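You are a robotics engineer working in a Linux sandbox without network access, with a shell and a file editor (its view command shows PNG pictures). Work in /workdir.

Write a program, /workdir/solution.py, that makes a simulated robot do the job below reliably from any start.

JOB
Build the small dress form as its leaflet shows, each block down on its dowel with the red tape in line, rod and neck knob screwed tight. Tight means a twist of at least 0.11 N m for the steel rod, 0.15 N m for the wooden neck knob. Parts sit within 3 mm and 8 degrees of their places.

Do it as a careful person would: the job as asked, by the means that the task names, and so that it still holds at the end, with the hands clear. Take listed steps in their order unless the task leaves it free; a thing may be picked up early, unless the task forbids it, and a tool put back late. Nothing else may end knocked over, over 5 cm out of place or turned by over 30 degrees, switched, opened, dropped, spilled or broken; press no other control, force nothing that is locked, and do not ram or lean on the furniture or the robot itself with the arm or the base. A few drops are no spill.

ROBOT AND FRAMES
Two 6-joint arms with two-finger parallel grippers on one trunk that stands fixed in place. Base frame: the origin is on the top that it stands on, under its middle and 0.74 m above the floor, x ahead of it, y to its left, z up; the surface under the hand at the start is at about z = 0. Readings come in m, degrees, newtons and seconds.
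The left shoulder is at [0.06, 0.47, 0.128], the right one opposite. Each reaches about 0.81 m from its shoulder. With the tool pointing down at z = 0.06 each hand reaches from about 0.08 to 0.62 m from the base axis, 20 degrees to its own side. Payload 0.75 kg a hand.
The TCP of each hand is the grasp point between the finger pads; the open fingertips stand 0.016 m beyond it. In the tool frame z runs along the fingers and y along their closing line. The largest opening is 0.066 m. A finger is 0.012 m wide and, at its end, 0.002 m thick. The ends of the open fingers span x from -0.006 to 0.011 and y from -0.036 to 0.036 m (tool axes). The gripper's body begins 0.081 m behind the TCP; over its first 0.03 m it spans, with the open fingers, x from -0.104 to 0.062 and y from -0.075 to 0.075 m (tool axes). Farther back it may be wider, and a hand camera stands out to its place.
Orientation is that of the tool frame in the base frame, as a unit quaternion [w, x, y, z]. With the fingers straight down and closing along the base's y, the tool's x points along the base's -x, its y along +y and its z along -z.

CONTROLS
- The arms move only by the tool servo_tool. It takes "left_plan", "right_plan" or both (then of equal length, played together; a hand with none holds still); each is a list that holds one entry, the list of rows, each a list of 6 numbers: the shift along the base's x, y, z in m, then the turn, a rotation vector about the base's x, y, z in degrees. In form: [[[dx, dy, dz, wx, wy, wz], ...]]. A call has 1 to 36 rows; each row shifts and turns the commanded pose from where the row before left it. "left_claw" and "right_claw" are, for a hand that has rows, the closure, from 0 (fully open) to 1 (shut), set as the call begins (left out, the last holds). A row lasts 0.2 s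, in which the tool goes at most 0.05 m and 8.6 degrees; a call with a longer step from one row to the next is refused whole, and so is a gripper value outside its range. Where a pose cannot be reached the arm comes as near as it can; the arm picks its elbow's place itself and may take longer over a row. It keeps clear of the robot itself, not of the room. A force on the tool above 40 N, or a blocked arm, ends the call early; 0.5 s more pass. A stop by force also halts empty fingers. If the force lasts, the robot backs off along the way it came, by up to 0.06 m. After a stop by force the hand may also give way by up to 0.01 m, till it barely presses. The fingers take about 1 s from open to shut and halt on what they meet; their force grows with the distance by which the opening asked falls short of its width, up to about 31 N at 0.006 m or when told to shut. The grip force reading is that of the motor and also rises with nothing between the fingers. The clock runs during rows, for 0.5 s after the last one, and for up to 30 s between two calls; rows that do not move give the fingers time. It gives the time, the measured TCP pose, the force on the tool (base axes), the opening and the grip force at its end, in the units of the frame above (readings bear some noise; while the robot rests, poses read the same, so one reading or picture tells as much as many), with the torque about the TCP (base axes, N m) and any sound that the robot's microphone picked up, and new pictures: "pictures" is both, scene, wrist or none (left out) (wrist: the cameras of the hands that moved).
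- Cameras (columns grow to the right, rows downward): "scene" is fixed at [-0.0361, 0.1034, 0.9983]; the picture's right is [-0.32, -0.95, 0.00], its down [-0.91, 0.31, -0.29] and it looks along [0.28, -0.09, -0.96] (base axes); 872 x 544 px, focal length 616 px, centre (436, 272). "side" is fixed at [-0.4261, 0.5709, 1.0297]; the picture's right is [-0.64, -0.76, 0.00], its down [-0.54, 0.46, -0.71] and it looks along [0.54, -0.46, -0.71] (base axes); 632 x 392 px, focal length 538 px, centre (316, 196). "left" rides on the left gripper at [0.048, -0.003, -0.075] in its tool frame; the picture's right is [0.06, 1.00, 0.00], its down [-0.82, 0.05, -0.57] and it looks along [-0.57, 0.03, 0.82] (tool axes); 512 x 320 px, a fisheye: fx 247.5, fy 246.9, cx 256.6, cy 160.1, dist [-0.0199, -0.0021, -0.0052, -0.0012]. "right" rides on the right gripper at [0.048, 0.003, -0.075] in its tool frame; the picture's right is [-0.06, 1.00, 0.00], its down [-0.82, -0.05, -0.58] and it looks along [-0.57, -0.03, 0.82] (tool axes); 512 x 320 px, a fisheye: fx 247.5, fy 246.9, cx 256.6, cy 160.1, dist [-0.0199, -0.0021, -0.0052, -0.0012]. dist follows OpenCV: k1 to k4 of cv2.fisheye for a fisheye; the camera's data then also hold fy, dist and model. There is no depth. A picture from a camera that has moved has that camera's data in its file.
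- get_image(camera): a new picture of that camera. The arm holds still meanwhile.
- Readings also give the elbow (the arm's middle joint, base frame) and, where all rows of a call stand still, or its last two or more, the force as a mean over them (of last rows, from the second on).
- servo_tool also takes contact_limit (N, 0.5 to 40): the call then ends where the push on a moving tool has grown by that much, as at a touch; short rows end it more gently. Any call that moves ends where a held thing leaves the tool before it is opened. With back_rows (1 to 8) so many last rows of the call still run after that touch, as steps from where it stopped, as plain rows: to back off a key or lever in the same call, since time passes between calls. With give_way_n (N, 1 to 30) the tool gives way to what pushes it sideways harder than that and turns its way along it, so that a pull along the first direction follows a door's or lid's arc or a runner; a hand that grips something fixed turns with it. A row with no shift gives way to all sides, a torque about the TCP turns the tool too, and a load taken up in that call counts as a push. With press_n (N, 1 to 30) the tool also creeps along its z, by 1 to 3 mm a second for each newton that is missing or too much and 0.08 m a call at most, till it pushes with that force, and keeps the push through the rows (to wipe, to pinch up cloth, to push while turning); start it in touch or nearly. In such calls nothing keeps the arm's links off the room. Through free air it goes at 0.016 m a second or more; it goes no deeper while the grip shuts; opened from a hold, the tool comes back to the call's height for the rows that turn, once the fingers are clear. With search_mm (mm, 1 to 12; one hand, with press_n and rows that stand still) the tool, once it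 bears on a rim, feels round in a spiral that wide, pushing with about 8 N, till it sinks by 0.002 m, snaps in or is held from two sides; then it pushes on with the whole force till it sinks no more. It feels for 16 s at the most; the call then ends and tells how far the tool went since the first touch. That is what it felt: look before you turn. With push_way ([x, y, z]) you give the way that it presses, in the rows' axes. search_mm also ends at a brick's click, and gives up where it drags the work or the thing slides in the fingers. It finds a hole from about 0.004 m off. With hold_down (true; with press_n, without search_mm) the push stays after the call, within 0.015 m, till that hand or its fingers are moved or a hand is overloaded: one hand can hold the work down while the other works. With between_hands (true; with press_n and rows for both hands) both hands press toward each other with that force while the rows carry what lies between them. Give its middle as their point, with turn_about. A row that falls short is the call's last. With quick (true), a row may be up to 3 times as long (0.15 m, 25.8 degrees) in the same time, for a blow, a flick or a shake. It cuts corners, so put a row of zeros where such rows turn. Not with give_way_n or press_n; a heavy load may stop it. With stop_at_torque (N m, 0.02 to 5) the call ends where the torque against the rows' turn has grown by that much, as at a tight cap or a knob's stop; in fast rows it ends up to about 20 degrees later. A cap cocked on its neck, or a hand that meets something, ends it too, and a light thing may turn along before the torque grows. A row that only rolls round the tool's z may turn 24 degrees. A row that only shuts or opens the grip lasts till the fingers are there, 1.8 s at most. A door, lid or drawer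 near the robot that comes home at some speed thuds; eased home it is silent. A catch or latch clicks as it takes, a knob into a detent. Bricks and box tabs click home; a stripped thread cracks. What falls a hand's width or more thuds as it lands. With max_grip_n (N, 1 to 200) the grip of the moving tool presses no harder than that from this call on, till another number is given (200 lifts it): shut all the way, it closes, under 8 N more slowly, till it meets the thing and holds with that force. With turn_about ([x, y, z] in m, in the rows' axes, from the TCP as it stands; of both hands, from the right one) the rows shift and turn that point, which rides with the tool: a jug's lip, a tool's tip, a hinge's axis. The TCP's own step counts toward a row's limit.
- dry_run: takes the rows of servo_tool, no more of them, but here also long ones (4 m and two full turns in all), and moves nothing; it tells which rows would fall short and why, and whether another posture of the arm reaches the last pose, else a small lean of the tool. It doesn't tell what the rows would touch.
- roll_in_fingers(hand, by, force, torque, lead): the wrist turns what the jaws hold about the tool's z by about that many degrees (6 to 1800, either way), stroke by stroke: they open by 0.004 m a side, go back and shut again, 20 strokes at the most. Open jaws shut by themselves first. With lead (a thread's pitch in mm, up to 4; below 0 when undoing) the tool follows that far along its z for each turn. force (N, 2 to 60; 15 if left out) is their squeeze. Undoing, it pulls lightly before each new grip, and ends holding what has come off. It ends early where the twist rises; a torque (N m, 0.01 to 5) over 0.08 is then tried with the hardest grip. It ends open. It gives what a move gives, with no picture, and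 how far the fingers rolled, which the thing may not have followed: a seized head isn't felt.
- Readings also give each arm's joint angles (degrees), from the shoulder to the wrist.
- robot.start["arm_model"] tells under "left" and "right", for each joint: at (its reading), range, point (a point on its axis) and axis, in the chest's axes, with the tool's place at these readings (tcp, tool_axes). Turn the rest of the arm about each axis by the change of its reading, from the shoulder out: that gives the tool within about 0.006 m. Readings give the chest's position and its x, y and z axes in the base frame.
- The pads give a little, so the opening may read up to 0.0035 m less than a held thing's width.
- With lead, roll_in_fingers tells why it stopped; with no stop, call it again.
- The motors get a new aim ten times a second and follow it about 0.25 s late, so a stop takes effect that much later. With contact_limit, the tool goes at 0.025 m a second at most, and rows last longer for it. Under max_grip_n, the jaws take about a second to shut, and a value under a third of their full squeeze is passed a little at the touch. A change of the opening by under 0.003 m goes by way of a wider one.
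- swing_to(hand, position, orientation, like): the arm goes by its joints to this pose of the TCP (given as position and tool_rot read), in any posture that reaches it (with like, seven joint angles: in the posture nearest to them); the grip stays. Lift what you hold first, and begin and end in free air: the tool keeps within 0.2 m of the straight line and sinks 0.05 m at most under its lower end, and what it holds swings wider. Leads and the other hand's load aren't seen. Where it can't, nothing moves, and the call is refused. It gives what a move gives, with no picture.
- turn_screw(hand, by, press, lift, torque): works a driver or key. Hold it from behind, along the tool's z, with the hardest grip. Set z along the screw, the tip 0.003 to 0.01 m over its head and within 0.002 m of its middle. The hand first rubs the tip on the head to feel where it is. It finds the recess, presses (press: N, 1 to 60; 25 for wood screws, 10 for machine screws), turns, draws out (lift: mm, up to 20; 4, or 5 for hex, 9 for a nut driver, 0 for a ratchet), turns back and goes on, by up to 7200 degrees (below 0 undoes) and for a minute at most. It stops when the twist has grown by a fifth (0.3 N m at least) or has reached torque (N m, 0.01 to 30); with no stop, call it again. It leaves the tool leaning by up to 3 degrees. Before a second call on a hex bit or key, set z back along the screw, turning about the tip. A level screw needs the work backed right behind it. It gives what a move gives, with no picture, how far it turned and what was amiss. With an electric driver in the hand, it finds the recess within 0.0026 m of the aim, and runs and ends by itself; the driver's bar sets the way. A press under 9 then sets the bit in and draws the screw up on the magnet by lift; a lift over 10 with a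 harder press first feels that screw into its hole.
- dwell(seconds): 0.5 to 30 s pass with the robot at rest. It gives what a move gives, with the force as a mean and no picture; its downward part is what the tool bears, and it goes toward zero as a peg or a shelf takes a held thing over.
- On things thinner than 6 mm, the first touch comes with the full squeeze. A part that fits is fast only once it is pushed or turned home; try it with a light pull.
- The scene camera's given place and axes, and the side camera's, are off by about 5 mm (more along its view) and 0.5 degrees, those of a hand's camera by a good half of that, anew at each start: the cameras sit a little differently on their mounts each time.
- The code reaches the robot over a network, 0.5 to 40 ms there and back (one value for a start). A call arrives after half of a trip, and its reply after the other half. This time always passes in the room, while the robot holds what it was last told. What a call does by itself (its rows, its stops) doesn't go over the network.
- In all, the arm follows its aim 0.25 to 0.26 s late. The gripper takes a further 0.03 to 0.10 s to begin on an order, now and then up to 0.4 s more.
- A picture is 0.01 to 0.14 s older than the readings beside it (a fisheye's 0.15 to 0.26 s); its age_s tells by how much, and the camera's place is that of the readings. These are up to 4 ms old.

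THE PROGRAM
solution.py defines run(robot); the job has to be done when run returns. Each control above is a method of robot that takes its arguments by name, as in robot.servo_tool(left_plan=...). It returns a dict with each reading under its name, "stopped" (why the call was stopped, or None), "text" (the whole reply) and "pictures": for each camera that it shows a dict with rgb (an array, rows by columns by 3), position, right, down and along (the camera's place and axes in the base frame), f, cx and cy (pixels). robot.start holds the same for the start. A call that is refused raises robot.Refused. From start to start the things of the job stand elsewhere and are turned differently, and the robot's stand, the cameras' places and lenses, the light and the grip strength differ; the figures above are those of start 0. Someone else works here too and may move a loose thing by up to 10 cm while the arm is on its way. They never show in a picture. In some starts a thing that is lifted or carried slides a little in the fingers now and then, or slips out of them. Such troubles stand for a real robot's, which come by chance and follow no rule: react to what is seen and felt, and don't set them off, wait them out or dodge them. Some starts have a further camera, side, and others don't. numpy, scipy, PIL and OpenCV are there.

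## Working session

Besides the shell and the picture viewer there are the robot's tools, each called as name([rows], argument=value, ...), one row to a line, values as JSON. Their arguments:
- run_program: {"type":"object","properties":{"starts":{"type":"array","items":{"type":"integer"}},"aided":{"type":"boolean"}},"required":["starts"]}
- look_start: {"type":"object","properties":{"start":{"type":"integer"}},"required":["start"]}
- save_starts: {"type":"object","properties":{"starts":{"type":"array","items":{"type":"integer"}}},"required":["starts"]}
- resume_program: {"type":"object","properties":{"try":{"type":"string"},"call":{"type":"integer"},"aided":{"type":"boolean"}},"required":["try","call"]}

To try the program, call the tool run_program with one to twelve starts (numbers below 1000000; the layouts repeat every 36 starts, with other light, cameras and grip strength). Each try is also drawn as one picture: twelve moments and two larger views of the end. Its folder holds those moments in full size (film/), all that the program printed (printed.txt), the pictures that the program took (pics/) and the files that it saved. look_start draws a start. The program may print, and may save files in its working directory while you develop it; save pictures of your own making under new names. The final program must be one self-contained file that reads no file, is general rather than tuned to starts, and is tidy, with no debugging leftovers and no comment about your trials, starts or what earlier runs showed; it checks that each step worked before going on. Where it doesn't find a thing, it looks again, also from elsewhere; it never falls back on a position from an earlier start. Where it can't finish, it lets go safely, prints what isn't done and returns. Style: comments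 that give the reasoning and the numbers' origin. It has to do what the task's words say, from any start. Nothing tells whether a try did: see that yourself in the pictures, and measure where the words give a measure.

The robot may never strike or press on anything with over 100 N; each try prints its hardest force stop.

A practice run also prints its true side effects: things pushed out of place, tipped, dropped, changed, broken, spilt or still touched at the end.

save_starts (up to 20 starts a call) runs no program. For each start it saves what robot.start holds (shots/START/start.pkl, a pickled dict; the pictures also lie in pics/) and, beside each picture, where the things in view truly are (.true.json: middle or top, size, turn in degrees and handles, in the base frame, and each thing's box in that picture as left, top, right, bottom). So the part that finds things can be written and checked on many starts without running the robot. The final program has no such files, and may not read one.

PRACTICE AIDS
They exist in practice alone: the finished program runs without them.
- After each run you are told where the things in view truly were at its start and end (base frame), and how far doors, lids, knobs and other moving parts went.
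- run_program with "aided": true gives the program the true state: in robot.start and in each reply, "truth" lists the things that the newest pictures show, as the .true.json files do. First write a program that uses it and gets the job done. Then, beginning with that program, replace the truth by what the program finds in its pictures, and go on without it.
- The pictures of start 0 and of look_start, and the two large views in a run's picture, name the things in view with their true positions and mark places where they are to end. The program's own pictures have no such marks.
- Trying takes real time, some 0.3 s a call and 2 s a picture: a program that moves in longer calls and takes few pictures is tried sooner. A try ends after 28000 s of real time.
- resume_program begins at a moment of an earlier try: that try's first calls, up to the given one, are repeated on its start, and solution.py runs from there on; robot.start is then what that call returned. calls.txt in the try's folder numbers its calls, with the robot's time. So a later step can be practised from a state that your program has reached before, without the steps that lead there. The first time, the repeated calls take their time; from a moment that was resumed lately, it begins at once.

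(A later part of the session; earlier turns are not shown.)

```bash
cd /workdir && cat src/g_bench.py
```

```text
# --------------------------------------------------------------------------------- the bench

# Joint angles of the right arm; the left one mirrors them. All keep the hand over the standing rod
# (0.286 m) and under the shelf, also on the way from one to the next, so they are safe before
# anything has been found. They swing every joint widely, for the calibration, and show each spot
# of the table five times or more.
PARKED = np.array([0, -32, 112, 0, 42, 0])
TOUR = np.array([
    (-25, -15, 94, 60, 96, 159), (-43, -30, 102, 64, 114, -12), (10, -32, 106, 58, 111, 15),
    (71, -40, 101, 1, 113, 17), (60, 5, 80, -65, 101, 70), (103, -27, 114, -50, 57, 63),
    (73, 28, 43, -68, 105, -45), (75, 14, 64, -61, 101, -158), (75, -40, 96, -35, 93, -77),
    (67, -40, 114, -37, 44, -82), (59, 10, 60, 32, 93, 60), (45, 22, 42, 32, 98, -5)])


def level(pose):
    return shift(*pose[:3, 3]) @ turn(Z, yaw_of(pose))


class Bench:
    """What the robot knows of its workplace, and its ways of looking, moving and carrying in it."""

    def __init__(self, robot):
        self.robot = robot
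        left, right = self.arms = Arm(robot, 'left'), Arm(robot, 'right')
        left.other, right.other = right, left
        self.scene = Camera('scene', robot.start['pictures']['scene'])
        self.parts = leaflet_parts()
        self.mounted = {self.parts[0]: 0}  # the parts of the form so far and their heights in it
        self.boards, self.fixtures, self.area = [], [], None
        self.dice, self.setbacks = np.random.default_rng(0), 0

    def varied(self, costs):
        """After a setback, chance has a say in each choice, so that the same mistake is not repeated."""
        return costs + self.dice.uniform(0, 0.4 * self.setbacks, np.shape(costs))

    # Looking

    def look(self, *cameras):
        """The pause is for the pictures' age, up to 0.26 s."""
        self.arms[0].call('dwell', seconds=0.5)
        balls = np.vstack([arm.balls(laden=False) for arm in self.arms])
        return [View(camera, self.robot.get_image(camera=camera.name)['pictures'][camera.name]['rgb'], balls)
                for camera in cameras]

    def tour(self, swing=0, around=None):
        """Pictures of the whole table, or the five that best show what is around a point.

        With a swing (degrees at the waist) they are taken from other places than before."""
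        stations = [(arm, angles) for arm in self.arms
                    for angles in (TOUR + (swing, 0, 0, 0, 0, 0)) * JOINT_SIGNS[arm.hand]]
        if around is not None:
            spots = np.array([carry(inverse(arm.tool_at(angles) @ arm.camera.mount), around[None])[0]
                              for arm, angles in stations])
            stations = [stations[k] for k in np.sort(np.argsort(length(spots) - unit(spots)[:, Z])[:5])]
        views = []
        for arm, angles in stations:
            self.park(arm.other)
            if not self.fixtures or self.room(arm, angles) > 0.02:
                self.go(arm, angles)
                views += self.look(arm.camera)
        for arm in self.arms:
            self.park(arm)
        return views + self.look(self.scene)

    def get_bearings(self):
        """Lifts the fingers straight up, since the rod may stand anywhere, and looks all round."""
        for arm in sorted(self.arms, key=lambda arm: -abs(arm.tool[Y, 3])):
            waist = arm.angles[0]
            arm.travel([arm.angles_for(shift(*arm.tool[:2, 3], 0.355) @ pointing(waist, 40) @ turn(Z, waist))])
            self.park(arm)
        views = self.tour()
        try:
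            leaflet = find_leaflet(calibrate(views))
        except Trouble:
            views += self.tour(swing=-5)
            leaflet = find_leaflet(calibrate(views))
        # The trunk and the arms' bases; then the leaflet, the wall it leans on and the shelf above.
        fixtures = [Solid(shift(x, y), (2 * radius, 2 * radius, 2 * height), radius)
                    for (x, y, _), sizes in [((0, 0, 0), ((0.055, 0.12), (0.035, 1)))]
                    + [(arm.shoulder, ((0.11, 0.02), (0.07, 0.05), (0.048, 0.17))) for arm in self.arms]
                    for radius, height in sizes]
        fixtures += [Solid(shift(-0.085, arm.shoulder[Y]), (0.12, 0.12, 0.1)) for arm in self.arms]
        fixtures += [Solid(shift(leaflet) @ turn(Y, LEAFLET_LEAN) @ shift(0.1), (0.2, 2, 0.612)),
                     Solid(shift(leaflet + 0.4), (0.4, 2, 2)), Solid(shift(leaflet + 0.11, 0, 0.68), (0.4, 2, 0.2))]
        self.area = (TABLE_GRID[..., X] < leaflet) & (beside(TABLE_GRID, fixtures) > 0.005)
        plane = top_view(views, BOARD_HEIGHT)
        self.boards = find_boards(plane, self.area)
        # The robot itself refuses to go within these balls round its arms' bases (as dry_run shows).
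        keep_out = [Ball((*arm.shoulder[:2], 0.05), 0.128) for arm in self.arms]
        self.fixtures = fixtures + keep_out + find_clothes(plane, self.boards)
        self.survey(views, self.area)
        if self.known() != self.parts:  # a part that is not known could be knocked over
            self.survey(self.tour(swing=5), self.area)

    def survey(self, views, area):
        """Checks that the loose parts in view are still where they were, and finds the others."""
        def check_all():
            for part in self.known(*self.mounted):
                chosen = best_views(views, part.middle, 9)
                if len(chosen) > 3:
                    self.refit(part, chosen)

        check_all()
        # Few pictures overlap behind the shoulders; false leads from there must not crowd out true ones.
        ahead = TABLE_GRID[..., X] > 0.01
        for strip in (area & ahead, area & ~ahead):
            if strip.any() and self.known() != self.parts:
                find_parts(self.parts, views, strip, self.boards)
        check_all()

    def find(self, part):
        """Looks for a lost part where it was last, since it is seldom over 10 cm away, then all over."""
        if part.pose is None and part.last_place is not None:
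            nearby = length((TABLE_GRID - part.last_place)[..., :2]) < 0.17
            self.survey(self.tour(around=part.last_place * (1, 1, 0)), self.area & nearby)
        for swing in (0, -5):
            if part.pose is None:
                self.survey(self.tour(swing), self.area)
        if part.pose is None:
            raise Hopeless(f'the {part.name} is nowhere to be seen')

    def known(self, *left_out):
        return [part for part in self.parts if part.pose is not None and part not in left_out]

    def refit(self, part, views, doubt=(0.003, 0.003, 0.002)):
        """Refines a resting part's pose; where the pictures do not show it there, it counts as lost."""
        shape, others = part.shape, self.known(part)
        spin = 4 * shape.is_block
        # On a board's edge one side of it would be up by the board's height; with less it stands flat.
        flat = np.radians(lean_of(part.pose)) * 2 * shape.radius < 0.65 * BOARD_HEIGHT
        for lean in (0, 8) if flat else (8,):
            pose, score = fit(shape, part.pose if lean else level(part.pose), views, (*doubt, lean, lean, lean or spin), others)
            print('      refit', part.name, round(score, 2), between(part.pose, pose) * MM)  #DEV
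            if score > POOR_FIT:
                part.pose = pose
                return
        part.lose()

    def review(self, part, views, **options):
        self.refit(part, views, **options)
        if part.pose is None:
            raise Trouble(f'the {part.name} is not where it was expected')

    def watch(self, arm, point, earlier):
        """A picture of the point from low down, near, and from another side than the earlier views."""
        heading, tilt, distance = (grid.ravel() for grid in np.meshgrid(
            np.arange(0, 360, 12), (0, 15, 30, 42), (0.17, 0.21, 0.26, 0.33)))
        mount = arm.camera.mount
        tools = shift(*point) @ pointing(heading, tilt) @ shift(*-(mount[:3, 3] + distance[:, None] * mount[:3, Z]).T)
        able = joint_room(arm.angles_for(tools)) > 3
        angles, sights = arm.angles_for(tools[able]), (tools[able] @ mount)[:, :3, 3] - point
        beams = np.pad(point + np.linspace(0.06 * unit(sights), sights, 8, axis=1), ((0, 0), (0, 0), (0, 1)))
        clear = np.minimum(gap(beams, self.solids()), gap_between(beams, arm.other.balls()))
        merit = 60 * clear.clip(None, 0.02) - 4 * distance[able] + tilt[able] / 100 + self.dice.uniform(0, 0.1, len(clear))
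        if earlier:
            merit += 0.8 * np.min([np.abs(np.cross(unit(sights), unit(view.eye - point))[:, Z]) for view in earlier], 0)
        merit[self.room(arm, angles) < 0.022] = -np.inf
        if merit.max(initial=-np.inf) == -np.inf:
            raise Trouble(f'the {arm.hand} hand has no room to look from')
        self.go(arm, angles[merit.argmax()])
        return self.look(arm.camera)

    def inspect(self, arm, point):
        """Two close pictures from different sides."""
        self.park(arm.other)
        views = self.watch(arm, point, [])
        return views + self.watch(arm, point, views)

    def held(self):
        return [arm.held.at(arm.tool @ arm.hold) for arm in self.arms if arm.held]

    def measure_hold(self, arm, views):
        """Finds how the part sits in the fingers, if the views show it. Where it has slid, it has
        mostly swung between the pads; the longer it is, the closer the guesses have to be."""
        part, expected = arm.held, arm.tool @ arm.hold
        swings = np.arange(-39, 40, 3) if part.shape.is_long else [0, -10, 10, -22, 22, -38, 38]
        fits = [fit(part.shape, pose, views, [0.003] * 3 + [4] * 3, self.known(part))
                for pose in arm.tool @ turn(Y, swings) @ arm.hold]
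        pose, score = max(fits, key=lambda found: found[1] - 0.003 * length(between(expected, found[0])[3:]))
        print('      own', part.name, round(score, 2), between(expected, pose) * MM)  #DEV
        if score > FAIR_FIT:
            arm.hold = inverse(arm.tool) @ pose

    # Moving

    def solids(self, *left_out):
        return [TABLE] + self.boards + self.obstacles(*left_out)

    def obstacles(self, *left_out):
        return self.fixtures + [solid for part in self.known(*left_out) for solid in part.solids()]

    def room(self, arm, angles):
        balls = arm.balls(angles)
        return np.minimum(gap(balls, self.solids()), gap_between(balls, arm.other.balls()) - 0.01)

    def go(self, arm, angles):
        """To these joint angles; where the straight way is not free, by preference over the top."""
        if not self.fixtures:
            return arm.travel([angles])
        ends = arm.tool_at(np.array([arm.angles, angles]))
        lifts = np.maximum(ends[:, Z, 3].min() + np.arange(0.03, 0.36, 0.04)[:, None] - ends[:, Z, 3], 0.02)
        inward = shift(*-0.07 * unit(ends[:, :2, 3] - arm.shoulder[:2]).T)  # where the arm reaches higher
        raised, drawn_in = arm.angles_for(shift(z=lifts) @ np.array([ends, inward @ ends])[:, None])
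        raised = np.where(joint_room(raised)[..., None] > 0, raised, drawn_in)
        detours = [pair[joint_room(pair) > 0] for pair in raised]
        arm.travel(find_route(arm.angles, angles, detours, lambda path: self.room(arm, path), self.dice))

    def park(self, arm):
        if np.abs(arm.angles - PARKED).max() > 10:
            self.go(arm, PARKED)

    def move(self, arm, tool):
        self.park(arm.other)
        angles = arm.angles_for(tool)
        if joint_room(angles) < -3 or self.room(arm, angles) < -0.005:
            raise Trouble(f'the {arm.hand} arm cannot reach there')
        self.go(arm, angles)

    def backed_off(self, arm, part, tool, share=1):
        """The tool drawn back from the part along its fingers, as far as the arm can and has room."""
        tools = tool @ shift(z=-np.linspace(0, share * back_off_for(tool), 11))
        angles = arm.angles_for(tools)
        spare = gap(arm.balls(angles), self.obstacles(part, *self.mounted))
        able = (joint_room(angles) > 0) & (spare > min(spare[0] - 0.002, 0.003))
        return tools[np.cumprod(able[1:]).sum()]

    # Carrying

    def places(self, part):
        """Up to 20 roomy spots, well spread, where the part would stand flat on the table or a board."""
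        spots = TABLE_GRID[::6, ::6][self.area[::6, ::6]]
        spots = spots[(spots[:, X] > 0.08) & (np.abs(spots[:, Y]) < 0.36)]
        rim = (part.shape.radius + 0.015) * turn(Z, np.arange(0, 360, 20))[:, :3, X]
        on_board = (beside(spots[:, None] + rim, self.boards) < 0).mean(1)
        spots[:, Z] = BOARD_HEIGHT * on_board
        spare = beside(spots + (0, 0, 0.005), self.obstacles(part)) - part.shape.radius
        chosen = []
        for k in np.argsort(-spare.clip(None, 0.07) + self.dice.uniform(0, 0.02, len(spots))):
            if on_board[k] in (0, 1) and spare[k] > 0.015 and all(length(spots[k] - c) > 0.065 for c in chosen):
                chosen.append(spots[k])
        return shift(*np.reshape(chosen[:20], (-1, 3)).T)

    def pick(self, arm, part, grasp, width=None, opening=None):
        """Looks at the part once more from just before it, in case it was moved, and grips it."""
        tool = part.pose @ grasp
        arm.grip(opening or opening_for(part))
        self.move(arm, self.backed_off(arm, part, tool))
        self.review(part, self.look(arm.camera, self.scene))
        if length(between(tool, part.pose @ grasp) / ([0.01] * 3 + [15] * 3)) > 1:
            raise Trouble(f'the {part.name} is not quite where it was expected')
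        tool = part.pose @ grasp
        before = self.backed_off(arm, part, tool, 0.6)
        arm.line(before)
        arm.line(tool, start=before)
        arm.settle(tool, within=0.001)
        arm.grip(0)
        arm.held, arm.hold, arm.width, part.pose = part, inverse(arm.tool) @ part.pose, width or part.width, None
        print('    gripped', part.name, arm.opening, part.width, between(arm.tool, tool) * MM)  #DEV
        self.check_grip(arm)

    def check_grip(self, arm):
        """The opening reads up to 3.5 mm low, and the pads may bear on a wider place than planned."""
        if not -0.005 < arm.opening - arm.width < 0.011:
            raise Trouble(f'the fingers are {arm.opening * 1000:.0f} mm apart instead of {arm.width * 1000:.0f} mm')

    def fits_through(self, arm, poses):
        """Whether the arm, with the hold that it has, can take the part through these poses."""
        angles = arm.angles_for(poses @ inverse(arm.hold))
        return joint_room(angles).min() > -3 and gap(arm.balls(angles, laden=False), self.solids(arm.held)).min() > -0.001

    def steer(self, arm, pose, pace=0.012, start=None):
        """Takes the held part straight to the pose, touching or not; returns how far above it ends."""
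        arm.line(pose @ inverse(arm.hold), pace, False, None if start is None else start @ inverse(arm.hold))
        self.check_grip(arm)
        print('      steer', between(pose, arm.tool @ arm.hold) * MM, arm.force)  #DEV
        return (arm.tool @ arm.hold)[Z, 3] - pose[Z, 3]

    def let_go(self, arm):
        """Opens the fingers and draws them back."""
        part = arm.held
        arm.relax()
        part.pose, arm.held = arm.tool @ arm.hold, None
        arm.grip(opening_for(part))
        arm.line(self.backed_off(arm, part, arm.tool))

    def plumb(self, arm, pose):
        """Brings the held rod into line over the pose. It topples if let go with a lean of 8 degrees,
        and the hand's own camera may look right along it, so the other hand looks on from two sides."""
        for _ in range(4):
            views = self.look(arm.camera, self.scene)
            with contextlib.suppress(Trouble):
                while len(views) < 4:
                    views += self.watch(arm.other, (pose @ shift(z=ROD_BALANCE))[:3, 3], views[2:])
            self.park(arm.other)
            self.check_grip(arm)
            self.measure_hold(arm, views)
            print('      plumb', self.versus(arm.held, arm.tool @ arm.hold))  #DEV
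            self.snap(arm.held, arm.tool @ arm.hold, views)  #DEV
            if lean_of(inverse(pose) @ arm.tool @ arm.hold) < 3:
                return
            if not self.fits_through(arm, pose[None]):
                break
            self.move(arm, shift(z=LIFT) @ pose @ inverse(arm.hold))
        raise Trouble('the rod has slid too far in the fingers')

    def put_down(self, arm, pose):
        part, planned = arm.held, arm.hold
        self.move(arm, shift(z=LIFT) @ pose @ inverse(arm.hold))
        self.check_grip(arm)
        if part.shape.is_long:
            self.plumb(arm, pose)
        else:
            self.measure_hold(arm, self.look(arm.camera))
            if not self.fits_through(arm, pose[None]):
                arm.hold = planned  # a squat part that has swung rights itself on the table
        arm.settle(shift(z=0.01) @ pose @ inverse(arm.hold), within=0.002)
        self.steer(arm, shift(z=-0.003) @ pose, pace=0.005)
        self.let_go(arm)
        part.pose = shift(*part.pose[:2, 3] - pose[:2, 3]) @ pose
        self.refit(part, self.look(arm.camera, self.scene), doubt=(0.005, 0.005, 0.002))

    def put_aside(self, arm):
        """Puts the held part in a roomy place, as nearly upright as the hand can: if it still leans by
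        less than some 40 degrees, it tips onto its underside by itself."""
        part, places = arm.held, self.places(arm.held)
        fingers = inverse(arm.hold)[:3, Z]
        for lean in range(0, 181, 10):
            leaning = nudge(np.eye(4), np.r_[0, 0, 0, lean * unit(np.cross(fingers, (0, 0, -1)))])
            leaning[:3, 3] = -leaning[:3, Z] * part.grip
            leaning[Z, 3] -= carry(leaning, part.shape.edges[:, 0])[:, Z].min()
            poses = (places[:, None] @ turn(Z, np.arange(0, 360, 20)) @ leaning).reshape(-1, 4, 4)
            strains = self.varied(strain(arm, in_and_up(poses @ inverse(arm.hold)), opening_for(part), self.solids()))
            if np.isfinite(strains).any():
                print('    aside', part.name, lean, poses[strains.argmin()][:3, 3] * 1e3)  #DEV
                return self.put_down(arm, poses[strains.argmin()])
        raise Trouble(f'there is no place to put the {part.name}')

    def afloat(self, part):
        """The part's pose, raised if an error of the calibration has it sunk in the table or a board."""
        lowest = beside(carry(part.pose, part.shape.edges[:, 0]), [TABLE] + self.boards).min()
        return shift(z=np.clip(SINK - lowest, 0, 0.006)) @ part.pose

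    def dislodge(self, part):
        """Moves a part that none of the regular grasps suits: by any grasp, or else by a push."""
        holds, widths = makeshift_grasps(part, self.dice)
        opening = min(widths.max() + 0.014, FULL_OPENING)
        paths = in_and_up(self.afloat(part) @ holds)
        # The more the fingers point to the part's underside, the better the hand can stand it up.
        strains = np.array([strain(arm, paths, opening, self.solids(part)) for arm in self.arms]) + holds[:, Z, Z]
        if np.isinf(strains.min()):
            return self.shove(part)
        arm, best = np.unravel_index(strains.argmin(), strains.shape)
        print('  dislodge', part.name, arm, strains.min().round(2), widths[best], lean_of(part.pose).round())  #DEV
        self.pick(self.arms[arm], part, holds[best], widths[best], opening)
        self.lift(self.arms[arm])
        self.put_aside(self.arms[arm])

    def shove(self, part, count=6000):
        """Pushes the part some 45 mm, with the shut fingertips low on its side: if possible to where
        it can be gripped, else toward more room, but not against a board, which would slide along."""
        solids, skin = self.solids(part), carry(self.afloat(part), part.shape.edges[:, 0])
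        spot = np.r_[part.middle[:2], skin[:, Z].min() + 0.009]
        ways = turn(Z, np.arange(0, 360, 10))[:, :3, X]
        ends = shift(*0.045 * ways.T) @ self.afloat(part)
        outlook = (handling_strain(self.arms, part, ends, solids).min((1, 2, 3)).clip(None, 5)
                   - 100 * beside(spot + 0.045 * ways, self.obstacles(part))
                   + 20 * (gap(carry_balls(ends, part.shape.balls), self.boards) < -0.003))
        ways, outlook = np.resize(ways, (count, 3)), np.resize(outlook, count)
        starts = spot + ways * (((skin - spot) @ ways.T).min(0)[:, None] - 0.015)
        heading, tilt, roll = self.dice.uniform(0, (360, 60, 360), (count, 3)).T
        tools = pointing(heading, tilt) @ turn(Z, roll) @ shift(z=-FINGERTIP)
        paths = np.stack([shift(*(starts + along * ways + (0, 0, up)).T) @ tools
                          for along, up in ((0, 0.05), (0, 0), (0.03, 0), (0.06, 0), (0.045, 0.05))], 1)
        strains = outlook + [strain(arm, paths, 0, solids) + strain(arm, paths[:, :2], 0, part.solids())
                             for arm in self.arms]
        if np.isinf(strains.min()):
            raise Trouble(f'no hand can get at the {part.name} where it is')
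        arm, best = np.unravel_index(strains.argmin(), strains.shape)
        arm, path = self.arms[arm], paths[best]
        print('  shove', part.name, arm.hand, spot * 1e3, ways[best], outlook[best].round(1), lean_of(path[0]).round())  #DEV
        arm.grip(0)
        self.move(arm, path[0])
        for start, tool in zip(path, path[1:]):
            arm.line(tool, pace=0.005, learn=False, start=start)
        arm.grip(FULL_OPENING)
        part.lose()

    def lift(self, arm):
        arm.line(shift(z=LIFT) @ arm.tool)
        self.check_grip(arm)

    def fetch(self, part, path, screwed=False):
        """Gets the part into a hand that can take it along the path, if need be by putting it down
        and gripping it anew. Returns the arm and the path, turned as suits that arm if it is round."""
        for _ in range(7):
            self.find(part)
            solids = self.solids(part)
            here = self.varied(handling_strain(self.arms, part, self.afloat(part)[None], solids)[0])
            last = self.varied(fitting_strain(self.arms, part, path, solids, screwed))
            if np.isinf(last.min()):
                raise Trouble(f'no hand could take the {part.name} to its place')
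            plan = plan_transfer(self.arms, part, here, last, self.places(part), solids)
            if plan is None:
                self.dislodge(part)
                continue
            arm, grasp, part.pose, stop, guise = plan
            print('  fetch', part.name, arm.hand, tilt_of(grasp).round(), part.pose[:3, 3] * 1e3, lean_of(part.pose).round(), None if stop is None else (stop[:3, 3] * 1e3, lean_of(stop).round()))  #DEV
            self.pick(arm, part, grasp)
            self.lift(arm)
            if stop is None:
                return arm, guises(part.shape, path)[:, guise]
            self.put_down(arm, stop)
        raise Trouble(f'the {part.name} could not be brought into a grasp that suits')
```

```bash
cd /workdir && cat src/h_build.py
```

```text
# ----------------------------------------------------------------------------------- the job

STROKE = 160  # the wrist's roll to either side
# Both threads are M8 (1.25 mm a turn) and 7.5 mm long: six turns, the last 60 degrees of them snug.
PITCH, FREE_RUN, FULL_RUN = 0.00125, 2100, 2160
# The task's twists (N m), and on top of them twice the largest error of a mean of three readings.
ROD_TWIST, KNOB_TWIST, TWIST_MARGIN = 0.11, 0.15, 0.1
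SEATED = 0.004  # about halfway between a block on its seat and one on top of the dowel
ATTEMPTS = 7
SOCKET = Part('rod', 13, [(0, 12.8), (24, 12.8)], 'brass')


class Form:
    """The mounted parts as one shape in the foot's axes, as far as they are within reach of a height."""

    is_block = True

    def __init__(self, mounted, z, reach):
        self.mounted, self.height = mounted, 2 * z  # half the height is what a fit takes for the middle
        edges = np.concatenate([part.shape.edges + np.outer((1, 0, 0, 0), (0, 0, height))
                                for part, height in mounted.items()])
        drawn = np.concatenate([part.shape.drawn for part in mounted])
        seams = [height for part, height in mounted.items() if part.shape.is_block][1:]  # they hardly show
        keep = (np.abs(edges[:, 0, Z] - z) < reach) & (np.abs(edges[:, 0, Z, None] - seams) > 1e-4).all(1)
        self.edges, self.drawn = edges[keep], drawn[keep]

    def contains(self, points):
        return np.any([part.shape.contains(points - (0, 0, height)) for part, height in self.mounted.items()], 0)


class Build(Bench):
    """The leaflet's steps. Each can be begun again from wherever a failed attempt has left things."""

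    def __init__(self, robot):
        super().__init__(robot)
        self.foot, self.rod, *self.stack, self.knob = self.parts
        # The rod's socket sits on the foot's hub, 22 mm up, and is 24 mm high; the rest is stacked.
        heights = np.cumsum([0, 0.022, 0.024] + [part.shape.height for part in self.stack])
        self.seat_heights = dict(zip(self.parts, heights))
        self.rod_top = heights[1] + self.rod.shape.height
        self.yaw = 0  # the way the blocks face
        self.turned = 0  # how far the screw in work has been turned since it took the thread

    # The form

    def seat(self, part):
        return shift(*self.foot.pose[:3, 3]) @ shift(z=self.seat_heights[part]) @ turn(Z, self.yaw)

    def stand_form(self):
        base = self.seat(self.foot)
        for part, height in self.mounted.items():
            part.pose = base @ shift(z=height)

    def mount(self, part, above=0):
        self.mounted[part] = self.seat_heights[part] + above
        self.stand_form()

    def way_down(self, part, hover):
        """From so far over the stud or the rod's tip down to the part's seat."""
        top = self.foot.shape.height if part is self.rod else self.rod_top
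        return shift(z=np.linspace(top + hover - self.seat_heights[part], 0, 7)) @ self.seat(part)

    def on_axis(self, pose):
        return length(pose[:2, 3] - self.foot.pose[:2, 3]) < 0.008 and lean_of(pose) < 25

    def nearest_arm(self, part):
        return min(self.arms, key=lambda arm: length(part.middle - arm.shoulder))

    def locate(self, views, doubt, z, reach=1):
        return fit(Form(self.mounted, z, reach), self.seat(self.foot), views, doubt, self.known() + self.held())

    def track(self, views, z=0):
        """Follows the form, which shifts a little on the table as it is worked on."""
        pose, score = self.locate(views, (0.003, 0.003, 0.001, 0, 0, 5), z)
        print('      track', round(score, 2), between(self.seat(self.foot), pose) * MM)  #DEV
        if score < POOR_FIT:
            self.snap(self.foot, self.foot.pose, views)  #DEV
            self.foot.lose()
            raise Trouble('the form is not where it was')
        self.foot.pose, self.yaw = pose, yaw_of(pose)
        self.stand_form()

    def registered(self, views, z):
        """Those of the views that show the form at that height, each shifted so that it is right there.

        What error is left in the calibration then drops out of a held part's offset from the form."""
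        usable = []
        for view in views:
            pose, score = self.locate([view], [0.002] * 3 + [0] * 3, z, reach=0.1)
            print('      register', view.camera.name, round(score, 2), between(self.foot.pose, pose)[:3] * 1e3)  #DEV
            if score > FAIR_FIT:
                view.jitter[:3] -= pose[:3, 3] - self.foot.pose[:3, 3]
                view.place()
                usable.append(view)
        return usable

    def sight(self, arm):
        """Measures the held part against the form, with the other hand looking on from two sides or more.

        Returns the views, and those of them that are registered."""
        part, spot = arm.held, (arm.tool @ arm.hold)[:3, 3]
        views = self.look(arm.camera, self.scene)
        self.measure_hold(arm, views[:1])
        exact = self.registered(views, spot[Z])
        for count in range(5):
            if count < 2 or len(exact) < 3:
                with contextlib.suppress(Trouble):
                    views += self.watch(arm.other, spot, views[2:])
                    exact += self.registered(views[-1:], spot[Z])
        self.check_grip(arm)
        if len(exact) < 2:
            raise Trouble('the form is not where it was')
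        pose, count = agreed_pose(part.shape, arm.tool @ arm.hold, views, exact, self.known(part))
        print('      hold', part.name, count, between(arm.tool @ arm.hold, pose) * MM, self.versus(part, pose))  #DEV
        self.snap(part, pose, views)  #DEV
        if count < 2:
            raise Trouble(f'the {part.name} does not sit in the fingers as it should')
        arm.hold = inverse(arm.tool) @ pose
        return views, exact

    def check_way_round(self, arm, views):
        """Close views from the side tell a block's front from its back and its top from its underside
        more surely than those from above did."""
        part = arm.held
        middle = shift(z=part.shape.height / 2)
        twins = middle @ np.array([np.eye(4), turn(Z, 180), turn(X, 180), turn(Y, 180)]) @ inverse(middle)
        which = likeliest(part.shape, arm.tool @ arm.hold @ twins, [[view] for view in views], self.known(), 0.02)[0]
        if which:
            arm.hold = arm.hold @ twins[which]
            raise Trouble(f'the {part.name} is the wrong way round in the fingers')

    def align(self, arm, hover):
        """Brings the held part so near to the pose that the rest of the way needs no new look."""
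        for _ in range(4):
            arm.settle(hover @ inverse(arm.hold), within=0.0015)
            views, _ = self.sight(arm)
            if arm.held.shape.is_block:
                self.check_way_round(arm, views)
            miss = between(arm.tool @ arm.hold, hover)
            if length(miss[:3]) < 0.005 and length(miss[3:5]) < 5:
                return
            self.park(arm.other)
        raise Trouble(f'the {arm.held.name} does not come into line with the form')

    def easiest(self, part, path, screwed, solids=None, besides=0):
        """The arm and grasp for a part that is at the start of its path, and the path as suits them."""
        strains = self.varied(besides + fitting_strain(self.arms, part, path, solids or self.solids(part), screwed))
        if np.isinf(strains.min()):
            raise Trouble(f'no hand can get at the {part.name}')
        arm, grasp, guise = np.unravel_index(strains.argmin(), strains.shape)
        return self.arms[arm], grasps(part)[grasp], guises(part.shape, path)[:, guise]

    def reach_round(self, arm, handle, tools):
        """Sets the open fingers round a part of the form, in the first of the tool's poses.

        Returns these poses, shifted to where the form is seen to be from just before it."""
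        around = shift(*-self.foot.middle) @ tools
        arm.grip(opening_for(handle))
        self.move(arm, self.backed_off(arm, handle, tools[0]))
        self.track(self.look(arm.camera, self.scene), tools[0, Z, 3])
        tools = shift(*self.foot.middle) @ around
        arm.settle(tools[0])
        return tools

    @contextlib.contextmanager
    def gripping(self, arm, handle):
        """Holds a part of the form for one move of the hand."""
        try:
            arm.width = handle.width
            arm.grip(0)
            self.check_grip(arm)
            yield
            self.check_grip(arm)
        finally:
            arm.relax()
            arm.grip(opening_for(handle))

    def leave(self, arm, handle):
        """Draws the open fingers back and looks where that has left the form."""
        spot = arm.tool[:3, 3]
        arm.line(self.backed_off(arm, handle, arm.tool))
        self.track(self.inspect(arm, spot), spot[Z])

    def take(self, part, path, screwed=False):
        """Fetches the part, or grips it where it is if a failed attempt has left it on the form."""
        if not self.on_axis(part.pose):
            return self.fetch(part, path, screwed)
        here = level(part.pose) if part.shape.is_block else shift(*part.pose[:3, 3]) @ turn(Z, self.yaw)
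        askew = abs(wrapped(yaw_of(here) - self.yaw)) > 40
        onward = [here] if askew else path if screwed else path[-1:]
        arm, grasp, path = self.easiest(part, np.concatenate([[here], onward]), screwed)
        part.pose = path[0]
        self.pick(arm, part, grasp)
        if askew:
            raise Trouble(f'the {part.name} faces the wrong way and has to come off again')
        return arm, path[1:]

    # The foot

    def way_into_reach(self):
        """The free straight way to the best site for the form, or None if its own is nearly as good."""
        here = self.foot.pose[:3, 3]
        sites = here + np.array([(0, 0, 0)] + list(itertools.product(*[np.arange(-0.2, 0.201, 0.008)] * 2, [0])))
        ways = np.linspace(here, sites, 12, axis=1)
        spare = beside(ways + (0, 0, 0.004), self.boards + self.obstacles(*self.mounted)) - self.foot.shape.radius
        free = (spare.min(1) > min(spare[0, 0] - 0.002, 0.005)) & (length(sites) > min(length(here) - 1e-4, 0.16))
        reach = {arm: length((sites - arm.shoulder)[:, :2]) for arm in self.arms}
        least = np.minimum(*reach.values())
        # The wrist gets 0.45 m out over the knob and 0.49 m over the rod; the trunk wants 0.19 m.
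        cost = (length(sites - here) + 6 * (least - 0.42).clip(0) + 20 * (least - 0.44).clip(0)
                + 2 * (reach[self.nearest_arm(self.rod)] - 0.465).clip(0, 0.04)
                + 2 * (0.015 - spare[:, -1]).clip(0) + 2 * (0.19 - length(sites)).clip(0))
        best = np.where(free, cost, np.inf).argmin()
        print('  foot', here * 1e3, sites[best] * 1e3, least[[0, best]] * 1e3, cost[[0, best]] * 1e3, spare[best].min().round(3))  #DEV
        return ways[best] - here if cost[best] < cost[0] - 0.06 else None

    def slide(self, way):
        """Drags the form, which is too heavy to lift: the bare foot by its stud, later by the rod's socket."""
        bare = self.rod not in self.mounted
        part, handle = (self.foot, self.foot) if bare else (self.rod, SOCKET)
        path = shift(*way.T) @ self.seat(part)
        under_the_blocks = fitting_strain(self.arms, handle, path[:1], self.solids(part), bare)
        arm, grasp, path = self.easiest(handle, path, bare, self.solids(*self.mounted), under_the_blocks)
        start, *_, goal = self.reach_round(arm, handle, path @ grasp)
        with self.gripping(arm, handle):
            # The soft arm trails by up to 4 cm, so it then aims as far beyond.
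            arm.line(goal, pace=0.006, learn=False)
            arm.line(shift(*(goal - arm.tool)[:2, 3]) @ goal, pace=0.004, learn=False)
            print('      slid', between(goal, arm.tool) * MM, arm.force)  #DEV
            self.foot.pose = shift(*(arm.tool - start)[:2, 3]) @ self.foot.pose
            self.stand_form()
        self.leave(arm, handle)

    def place_form(self):
        """Rod and knob have to be turned from straight above, which the arms can only do near their
        own side. Where the form stands too far out, it is slid nearer."""
        self.track(self.inspect(self.nearest_arm(self.foot), self.foot.middle))
        for _ in range(3):
            way = self.way_into_reach()
            if way is None:
                return
            self.slide(way)

    # The rod and the knob

    def start_screw(self, part):
        """Sets the part on its thread and gives it the first turn.

        It drops 4 mm into the thread's lead-in only if it is within a millimetre, which is about as
        well as it can be aimed; else it stays on the rim and is lifted and aimed again."""
        if not self.on_axis(part.pose):
            self.place_form()
        arm, path = self.take(part, self.way_down(part, 0.008), screwed=True)
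        hover = path[0]
        if not self.on_axis(arm.tool @ arm.hold):
            self.move(arm, hover @ inverse(arm.hold))
        for attempt in range(9):
            self.align(arm, hover)
            rim = shift(*self.dice.normal(0, 0.0006 * (attempt > 1), 2), -0.008) @ hover
            arm.settle(shift(z=0.0025) @ rim @ inverse(arm.hold), within=0.0005)
            sunk = 0.0055 - self.steer(arm, shift(z=-0.0055) @ rim, pace=0.003, start=shift(z=0.0025) @ rim)
            self.tell(arm, f'down sunk {sunk * 1e3:.1f}')  #DEV
            if (sunk > 0.0018 or attempt % 3 == 2) and self.takes_thread(arm, rim):
                arm.relax()
                arm.held = None
                arm.grip(opening_for(part))
                return
        raise Trouble(f'the {part.name} does not take the thread')

    def takes_thread(self, arm, rim):
        """Turns the held part under a light push, then tries it with a light pull."""
        part, start = arm.held, arm.angles[5]
        self.park(arm.other)
        self.steer(arm, shift(z=-0.008) @ rim, pace=0.003)
        self.turned = STROKE - start
        self.mount(part, (FULL_RUN - self.turned) / 360 * PITCH)  # from now on it must not be carried off
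        arm.roll(STROKE, pace=12)
        self.tell(arm, 'rolled')  #DEV
        low = arm.tool @ arm.hold
        if self.steer(arm, shift(z=0.008) @ low, pace=0.004) < -0.0045:
            self.steer(arm, low, pace=0.004)
            return True
        del self.mounted[part]
        part.pose = None
        arm.roll(start)
        return False

    def stroke(self, part, by, **options):
        """Turns a screw from above by that many degrees; returns whether its twist stopped the hand."""
        arm, grasp, (pose,) = self.easiest(part, self.seat(part)[None], screwed=True)
        if length(between(arm.tool, pose @ grasp)[:3]) > 0.02:
            arm.grip(FULL_OPENING)
            self.move(arm, pose @ grasp)
        # A grip off the axis would rock the form. Two looks half a turn apart find the axis best.
        views = []
        for angle in (180 - STROKE, -STROKE):
            arm.roll(angle)
            views += self.look(arm.camera)
        self.track(views, arm.tool[Z, 3])
        arm.settle(self.seat(part) @ turn(Z, yaw_of(arm.tool) + 180 - self.yaw) @ grasp, within=0.0008)
        with self.gripping(arm, part):
            start = arm.angles[5]
            self.turned += by
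            stopped = arm.roll(start + by, **options)
            self.turned -= start + by - arm.angles[5]
            self.tell(arm, f'stroke {self.turned:.0f} {stopped}', part)  #DEV
        self.mount(part, max(FULL_RUN - self.turned, 0) / 360 * PITCH)
        return stopped

    def screw_on(self, part):
        """Runs the part down till it is nearly snug. The turns are counted, because fingers that turn
        on against the stop roll off the part and drag the form with them."""
        if part not in self.mounted:
            self.start_screw(part)
        for _ in range(12):
            if self.turned < FREE_RUN - 10:
                self.stroke(part, min(FREE_RUN - self.turned, 2 * STROKE), stop_at_torque=0.06)

    def swing(self, arm, tools, enough=np.inf):
        """Swings the hand round the form, till the mean of three readings of the twist is enough.

        Returns that mean for each step from the third on."""
        twists = []
        for start, tool in zip(tools, tools[1:]):
            if len(twists) < 3 or np.mean(twists[-3:]) < enough:
                arm.line(tool, learn=False, start=start)
                twists.append(arm.twist(self.foot.middle))
        self.tell(arm, f'swing {np.round(twists, 2).tolist()}', list(self.mounted)[-1])  #DEV
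        return np.convolve(twists, np.ones(3) / 3, 'valid')

    def tighten(self, part, handle, asked):
        """From above the pads slip at about the twists asked for, so a screw is tightened from the side,
        by its widest place. A swing with open fingers tells how much of the reading is friction."""
        arm, grasp, way_back = self.easiest(handle, self.seat(part) @ turn(Z, np.linspace(0, 40, 9)), False,
                                            self.solids(part) + part.solids()[1:])
        tools = self.reach_round(arm, handle, way_back[::-1] @ grasp)
        friction, margin = self.swing(arm, tools).mean(), TWIST_MARGIN
        arm.travel(arm.angles_for(tools[::-1]))
        for _ in range(20):
            arm.settle(tools[0])
            with self.gripping(arm, handle):
                twists = self.swing(arm, tools, friction + asked + margin) - friction
            arm.travel(arm.angles_for(tools[len(twists) + 2::-1]))
            if twists[-1] >= asked + margin:
                print(f'The {part.name} is tightened with {twists[-1]:.2f} N m.')
                return self.leave(arm, handle)
            if twists.max() > asked:  # weak fingers slip short of the margin; repeated readings make up for it
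                margin *= 0.7
        raise Trouble(f'the {part.name} does not come tight')

    def fit_rod(self, rod):
        self.screw_on(rod)
        self.tighten(rod, SOCKET, ROD_TWIST)

    def fit_knob(self, knob):
        self.screw_on(knob)
        self.tighten(knob, knob, KNOB_TWIST)

    # The riser, the blocks and the neck piece

    def facing(self):
        """The first block may face any way; takes the way that saves the most changes of grasp."""
        turns, total = np.arange(0, 360, 10), 0
        blocks = [part for part in self.known() if part.shape.is_block]
        for k, block in enumerate(blocks):
            solids = self.solids(*blocks[:k + 1])
            here = handling_strain(self.arms, block, block.pose[None], solids)[0]
            last = np.array([fitting_strain(self.arms, block, path, solids, False)
                             for path in self.way_down(block, 0.012) @ turn(Z, turns)[:, None]])
            total += np.minimum((here + 2 * last).min((1, 2, 3)), 1 + 2 * last.min((1, 2, 3)))
        return self.yaw + turns[total.argmin()]

    def lower(self, arm, pose, by):
        """Whether the held part goes down that far from the pose; the soft arm gives way where it does not."""
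        arm.settle(pose @ inverse(arm.hold))
        return self.steer(arm, shift(z=-by) @ pose, pace=0.004, start=pose) < 0.006

    def enter(self, arm, path):
        """Gets the held part over the rod's thin tip and past its shoulder, 20 mm lower. The bore has
        2.3 mm of play on the tip, so a part that stays on the shoulder is tried a little to each side."""
        hover, over_shoulder = path[0], shift(z=-0.022) @ path[0]
        to_each_side = shift(*0.0015 * turn(Z, [0, 180, 60, 240, 120, 300])[:, :3, X].T) @ over_shoulder
        self.move(arm, hover @ inverse(arm.hold))
        for _ in range(4):
            self.align(arm, hover)
            if not self.fits_through(arm, shift(z=np.linspace(0, hover[Z, 3] - path[-1, Z, 3], 25)) @ path[-1]):
                raise Trouble(f'the {arm.held.name} has slid too far in the fingers')
            self.park(arm.other)
            if self.lower(arm, hover, 0.022) and any(self.lower(arm, pose, 0.02) for pose in [over_shoulder, *to_each_side]):
                return
        raise Trouble(f'the {arm.held.name} does not go onto the rod')

    def note_yaw(self, views, z):
        """The blocks turn freely on the riser, so the next one may take them along."""
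        pose, score = self.locate(views, (0.001, 0.001, 0.001, 0, 0, 4), z)
        print('      yaw', round(score, 2), round(wrapped(yaw_of(pose) - self.yaw), 1), self.true_yaws(yaw_of(pose)))  #DEV
        if score > POOR_FIT and any(part.shape.is_block for part in self.mounted):
            self.yaw = yaw_of(pose)
            self.stand_form()

    def press_home(self, arm, seat, twists):
        """A block that misses the dowel stays 7 mm high on it. It is then lifted and tried with a
        twist, as turning it there would drag the blocks below along."""
        is_block = arm.held.shape.is_block
        for twist in twists if is_block else [0]:
            self.steer(arm, shift(z=0.016 if is_block else 0.006) @ seat @ turn(Z, twist))
            if self.steer(arm, shift(z=-0.004) @ seat @ turn(Z, twist), pace=0.004) < 0.004 + SEATED:
                return

    def thread(self, part):
        """Slides the part down the rod, and lets go once it is seen on its seat."""
        if part is self.stack[1]:
            self.yaw = yaw_of(part.pose) if self.on_axis(part.pose) else self.facing()
        arm, path = self.take(part, self.way_down(part, 0.012))
        if not self.on_axis(arm.tool @ arm.hold):
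            self.enter(arm, path)
        for twists in ([0], [0, 3, -3], [0, -4, 4, -8, 8], [2, -2, 6, -6, 11, -11]):
            seat = self.seat(part) if part.shape.is_block else path[-1]
            self.press_home(arm, seat, twists)
            _, exact = self.sight(arm)
            above = (arm.tool @ arm.hold)[Z, 3] - seat[Z, 3]
            self.tell(arm, f'above {above * 1e3:.1f} seat {self.seat_heights[part]:.3f}')  #DEV
            if above < SEATED:
                self.park(arm.other)
                self.let_go(arm)
                self.mount(part)
            self.note_yaw(exact, seat[Z, 3])
            if part in self.mounted:
                return
        raise Trouble(f'the {part.name} stays {above * 1000:.0f} mm above its seat')

    # Setbacks

    def empty_hands(self):
        """Takes a held part off the form, straight up, and stands it on the table before letting go."""
        for arm in self.arms:
            part = arm.held
            with contextlib.suppress(Trouble, self.robot.Refused):
                if part and part not in self.mounted and arm.opening > 0.003:
                    pose = arm.tool @ arm.hold
                    way_up = self.way_down(part, 0.012)[0, :3, 3] - pose[:3, 3]
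                    if length(way_up[:2]) < 0.03 and way_up[Z] > 0.003:
                        self.park(arm.other)
                        self.steer(arm, shift(*way_up) @ pose)
                    self.put_aside(arm)
            if arm.held:
                with contextlib.suppress(Trouble):
                    self.let_go(arm)
                arm.held, part.pose, part.last_place = None, None, arm.tool[:3, 3]

    def recover(self, part):
        """Frees the hands, finds the form again and looks whether the part in work is on it."""
        self.empty_hands()
        for arm in self.arms:
            self.park(arm)
        if self.foot.pose is not None:
            self.refit(self.foot, self.look(self.scene), doubt=(0.004, 0.004, 0))
        self.find(self.foot)
        self.stand_form()
        if part.pose is not None and not self.on_axis(part.pose):
            return
        seat = shift(z=0.004) @ self.seat(part)
        views = self.inspect(self.nearest_arm(self.foot), seat[:3, 3] + (0, 0, 0.012))
        yaws = turn(Z, np.arange(0, 360, 20 if part.shape.is_block else 360))
        score, _, pose = max(contest([(part, guess) for guess in seat @ yaws], views, self.known(part), 0.004),
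                             key=lambda result: result[0])
        print('      on form', part.name, round(score, 2), between(seat, pose) * MM)  #DEV
        self.snap(part, pose, views)  #DEV
        if score > FAIR_FIT and self.on_axis(pose):
            part.pose = pose
        elif part.pose is not None:
            self.mounted.pop(part, None)
            part.lose()

    def persist(self, part):
        """Mounts a part; after trouble, begins anew from what is then seen."""
        step = {self.rod: self.fit_rod, self.knob: self.fit_knob}.get(part, self.thread)
        for self.setbacks in range(ATTEMPTS):
            try:
                if self.setbacks:
                    self.recover(part)
                self.find(self.foot)
                self.find(part)
                return step(part)
            except (Trouble, self.robot.Refused) as trouble:
                print(f'{part.name}, attempt {self.setbacks + 1}: {trouble}')
        raise Hopeless(f'{ATTEMPTS} attempts at the {part.name} failed')

    def withdraw(self):
        self.empty_hands()
        for arm in self.arms:
            with contextlib.suppress(Trouble, self.robot.Refused):
                self.park(arm)


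def run(robot):
    build = Build(robot)
    to_do = build.parts[1:]
    try:
        build.get_bearings()
        save(build, 'bearings')  #DEV
        while to_do:
            build.persist(to_do[0])
            save(build, to_do[0].name)  #DEV
            to_do.pop(0)
        print('The dress form is built.')
    except (Trouble, Hopeless, robot.Refused) as reason:
        print(f"Not done: {', '.join(part.name for part in to_do)} ({reason}).")
    finally:
        build.withdraw()
```

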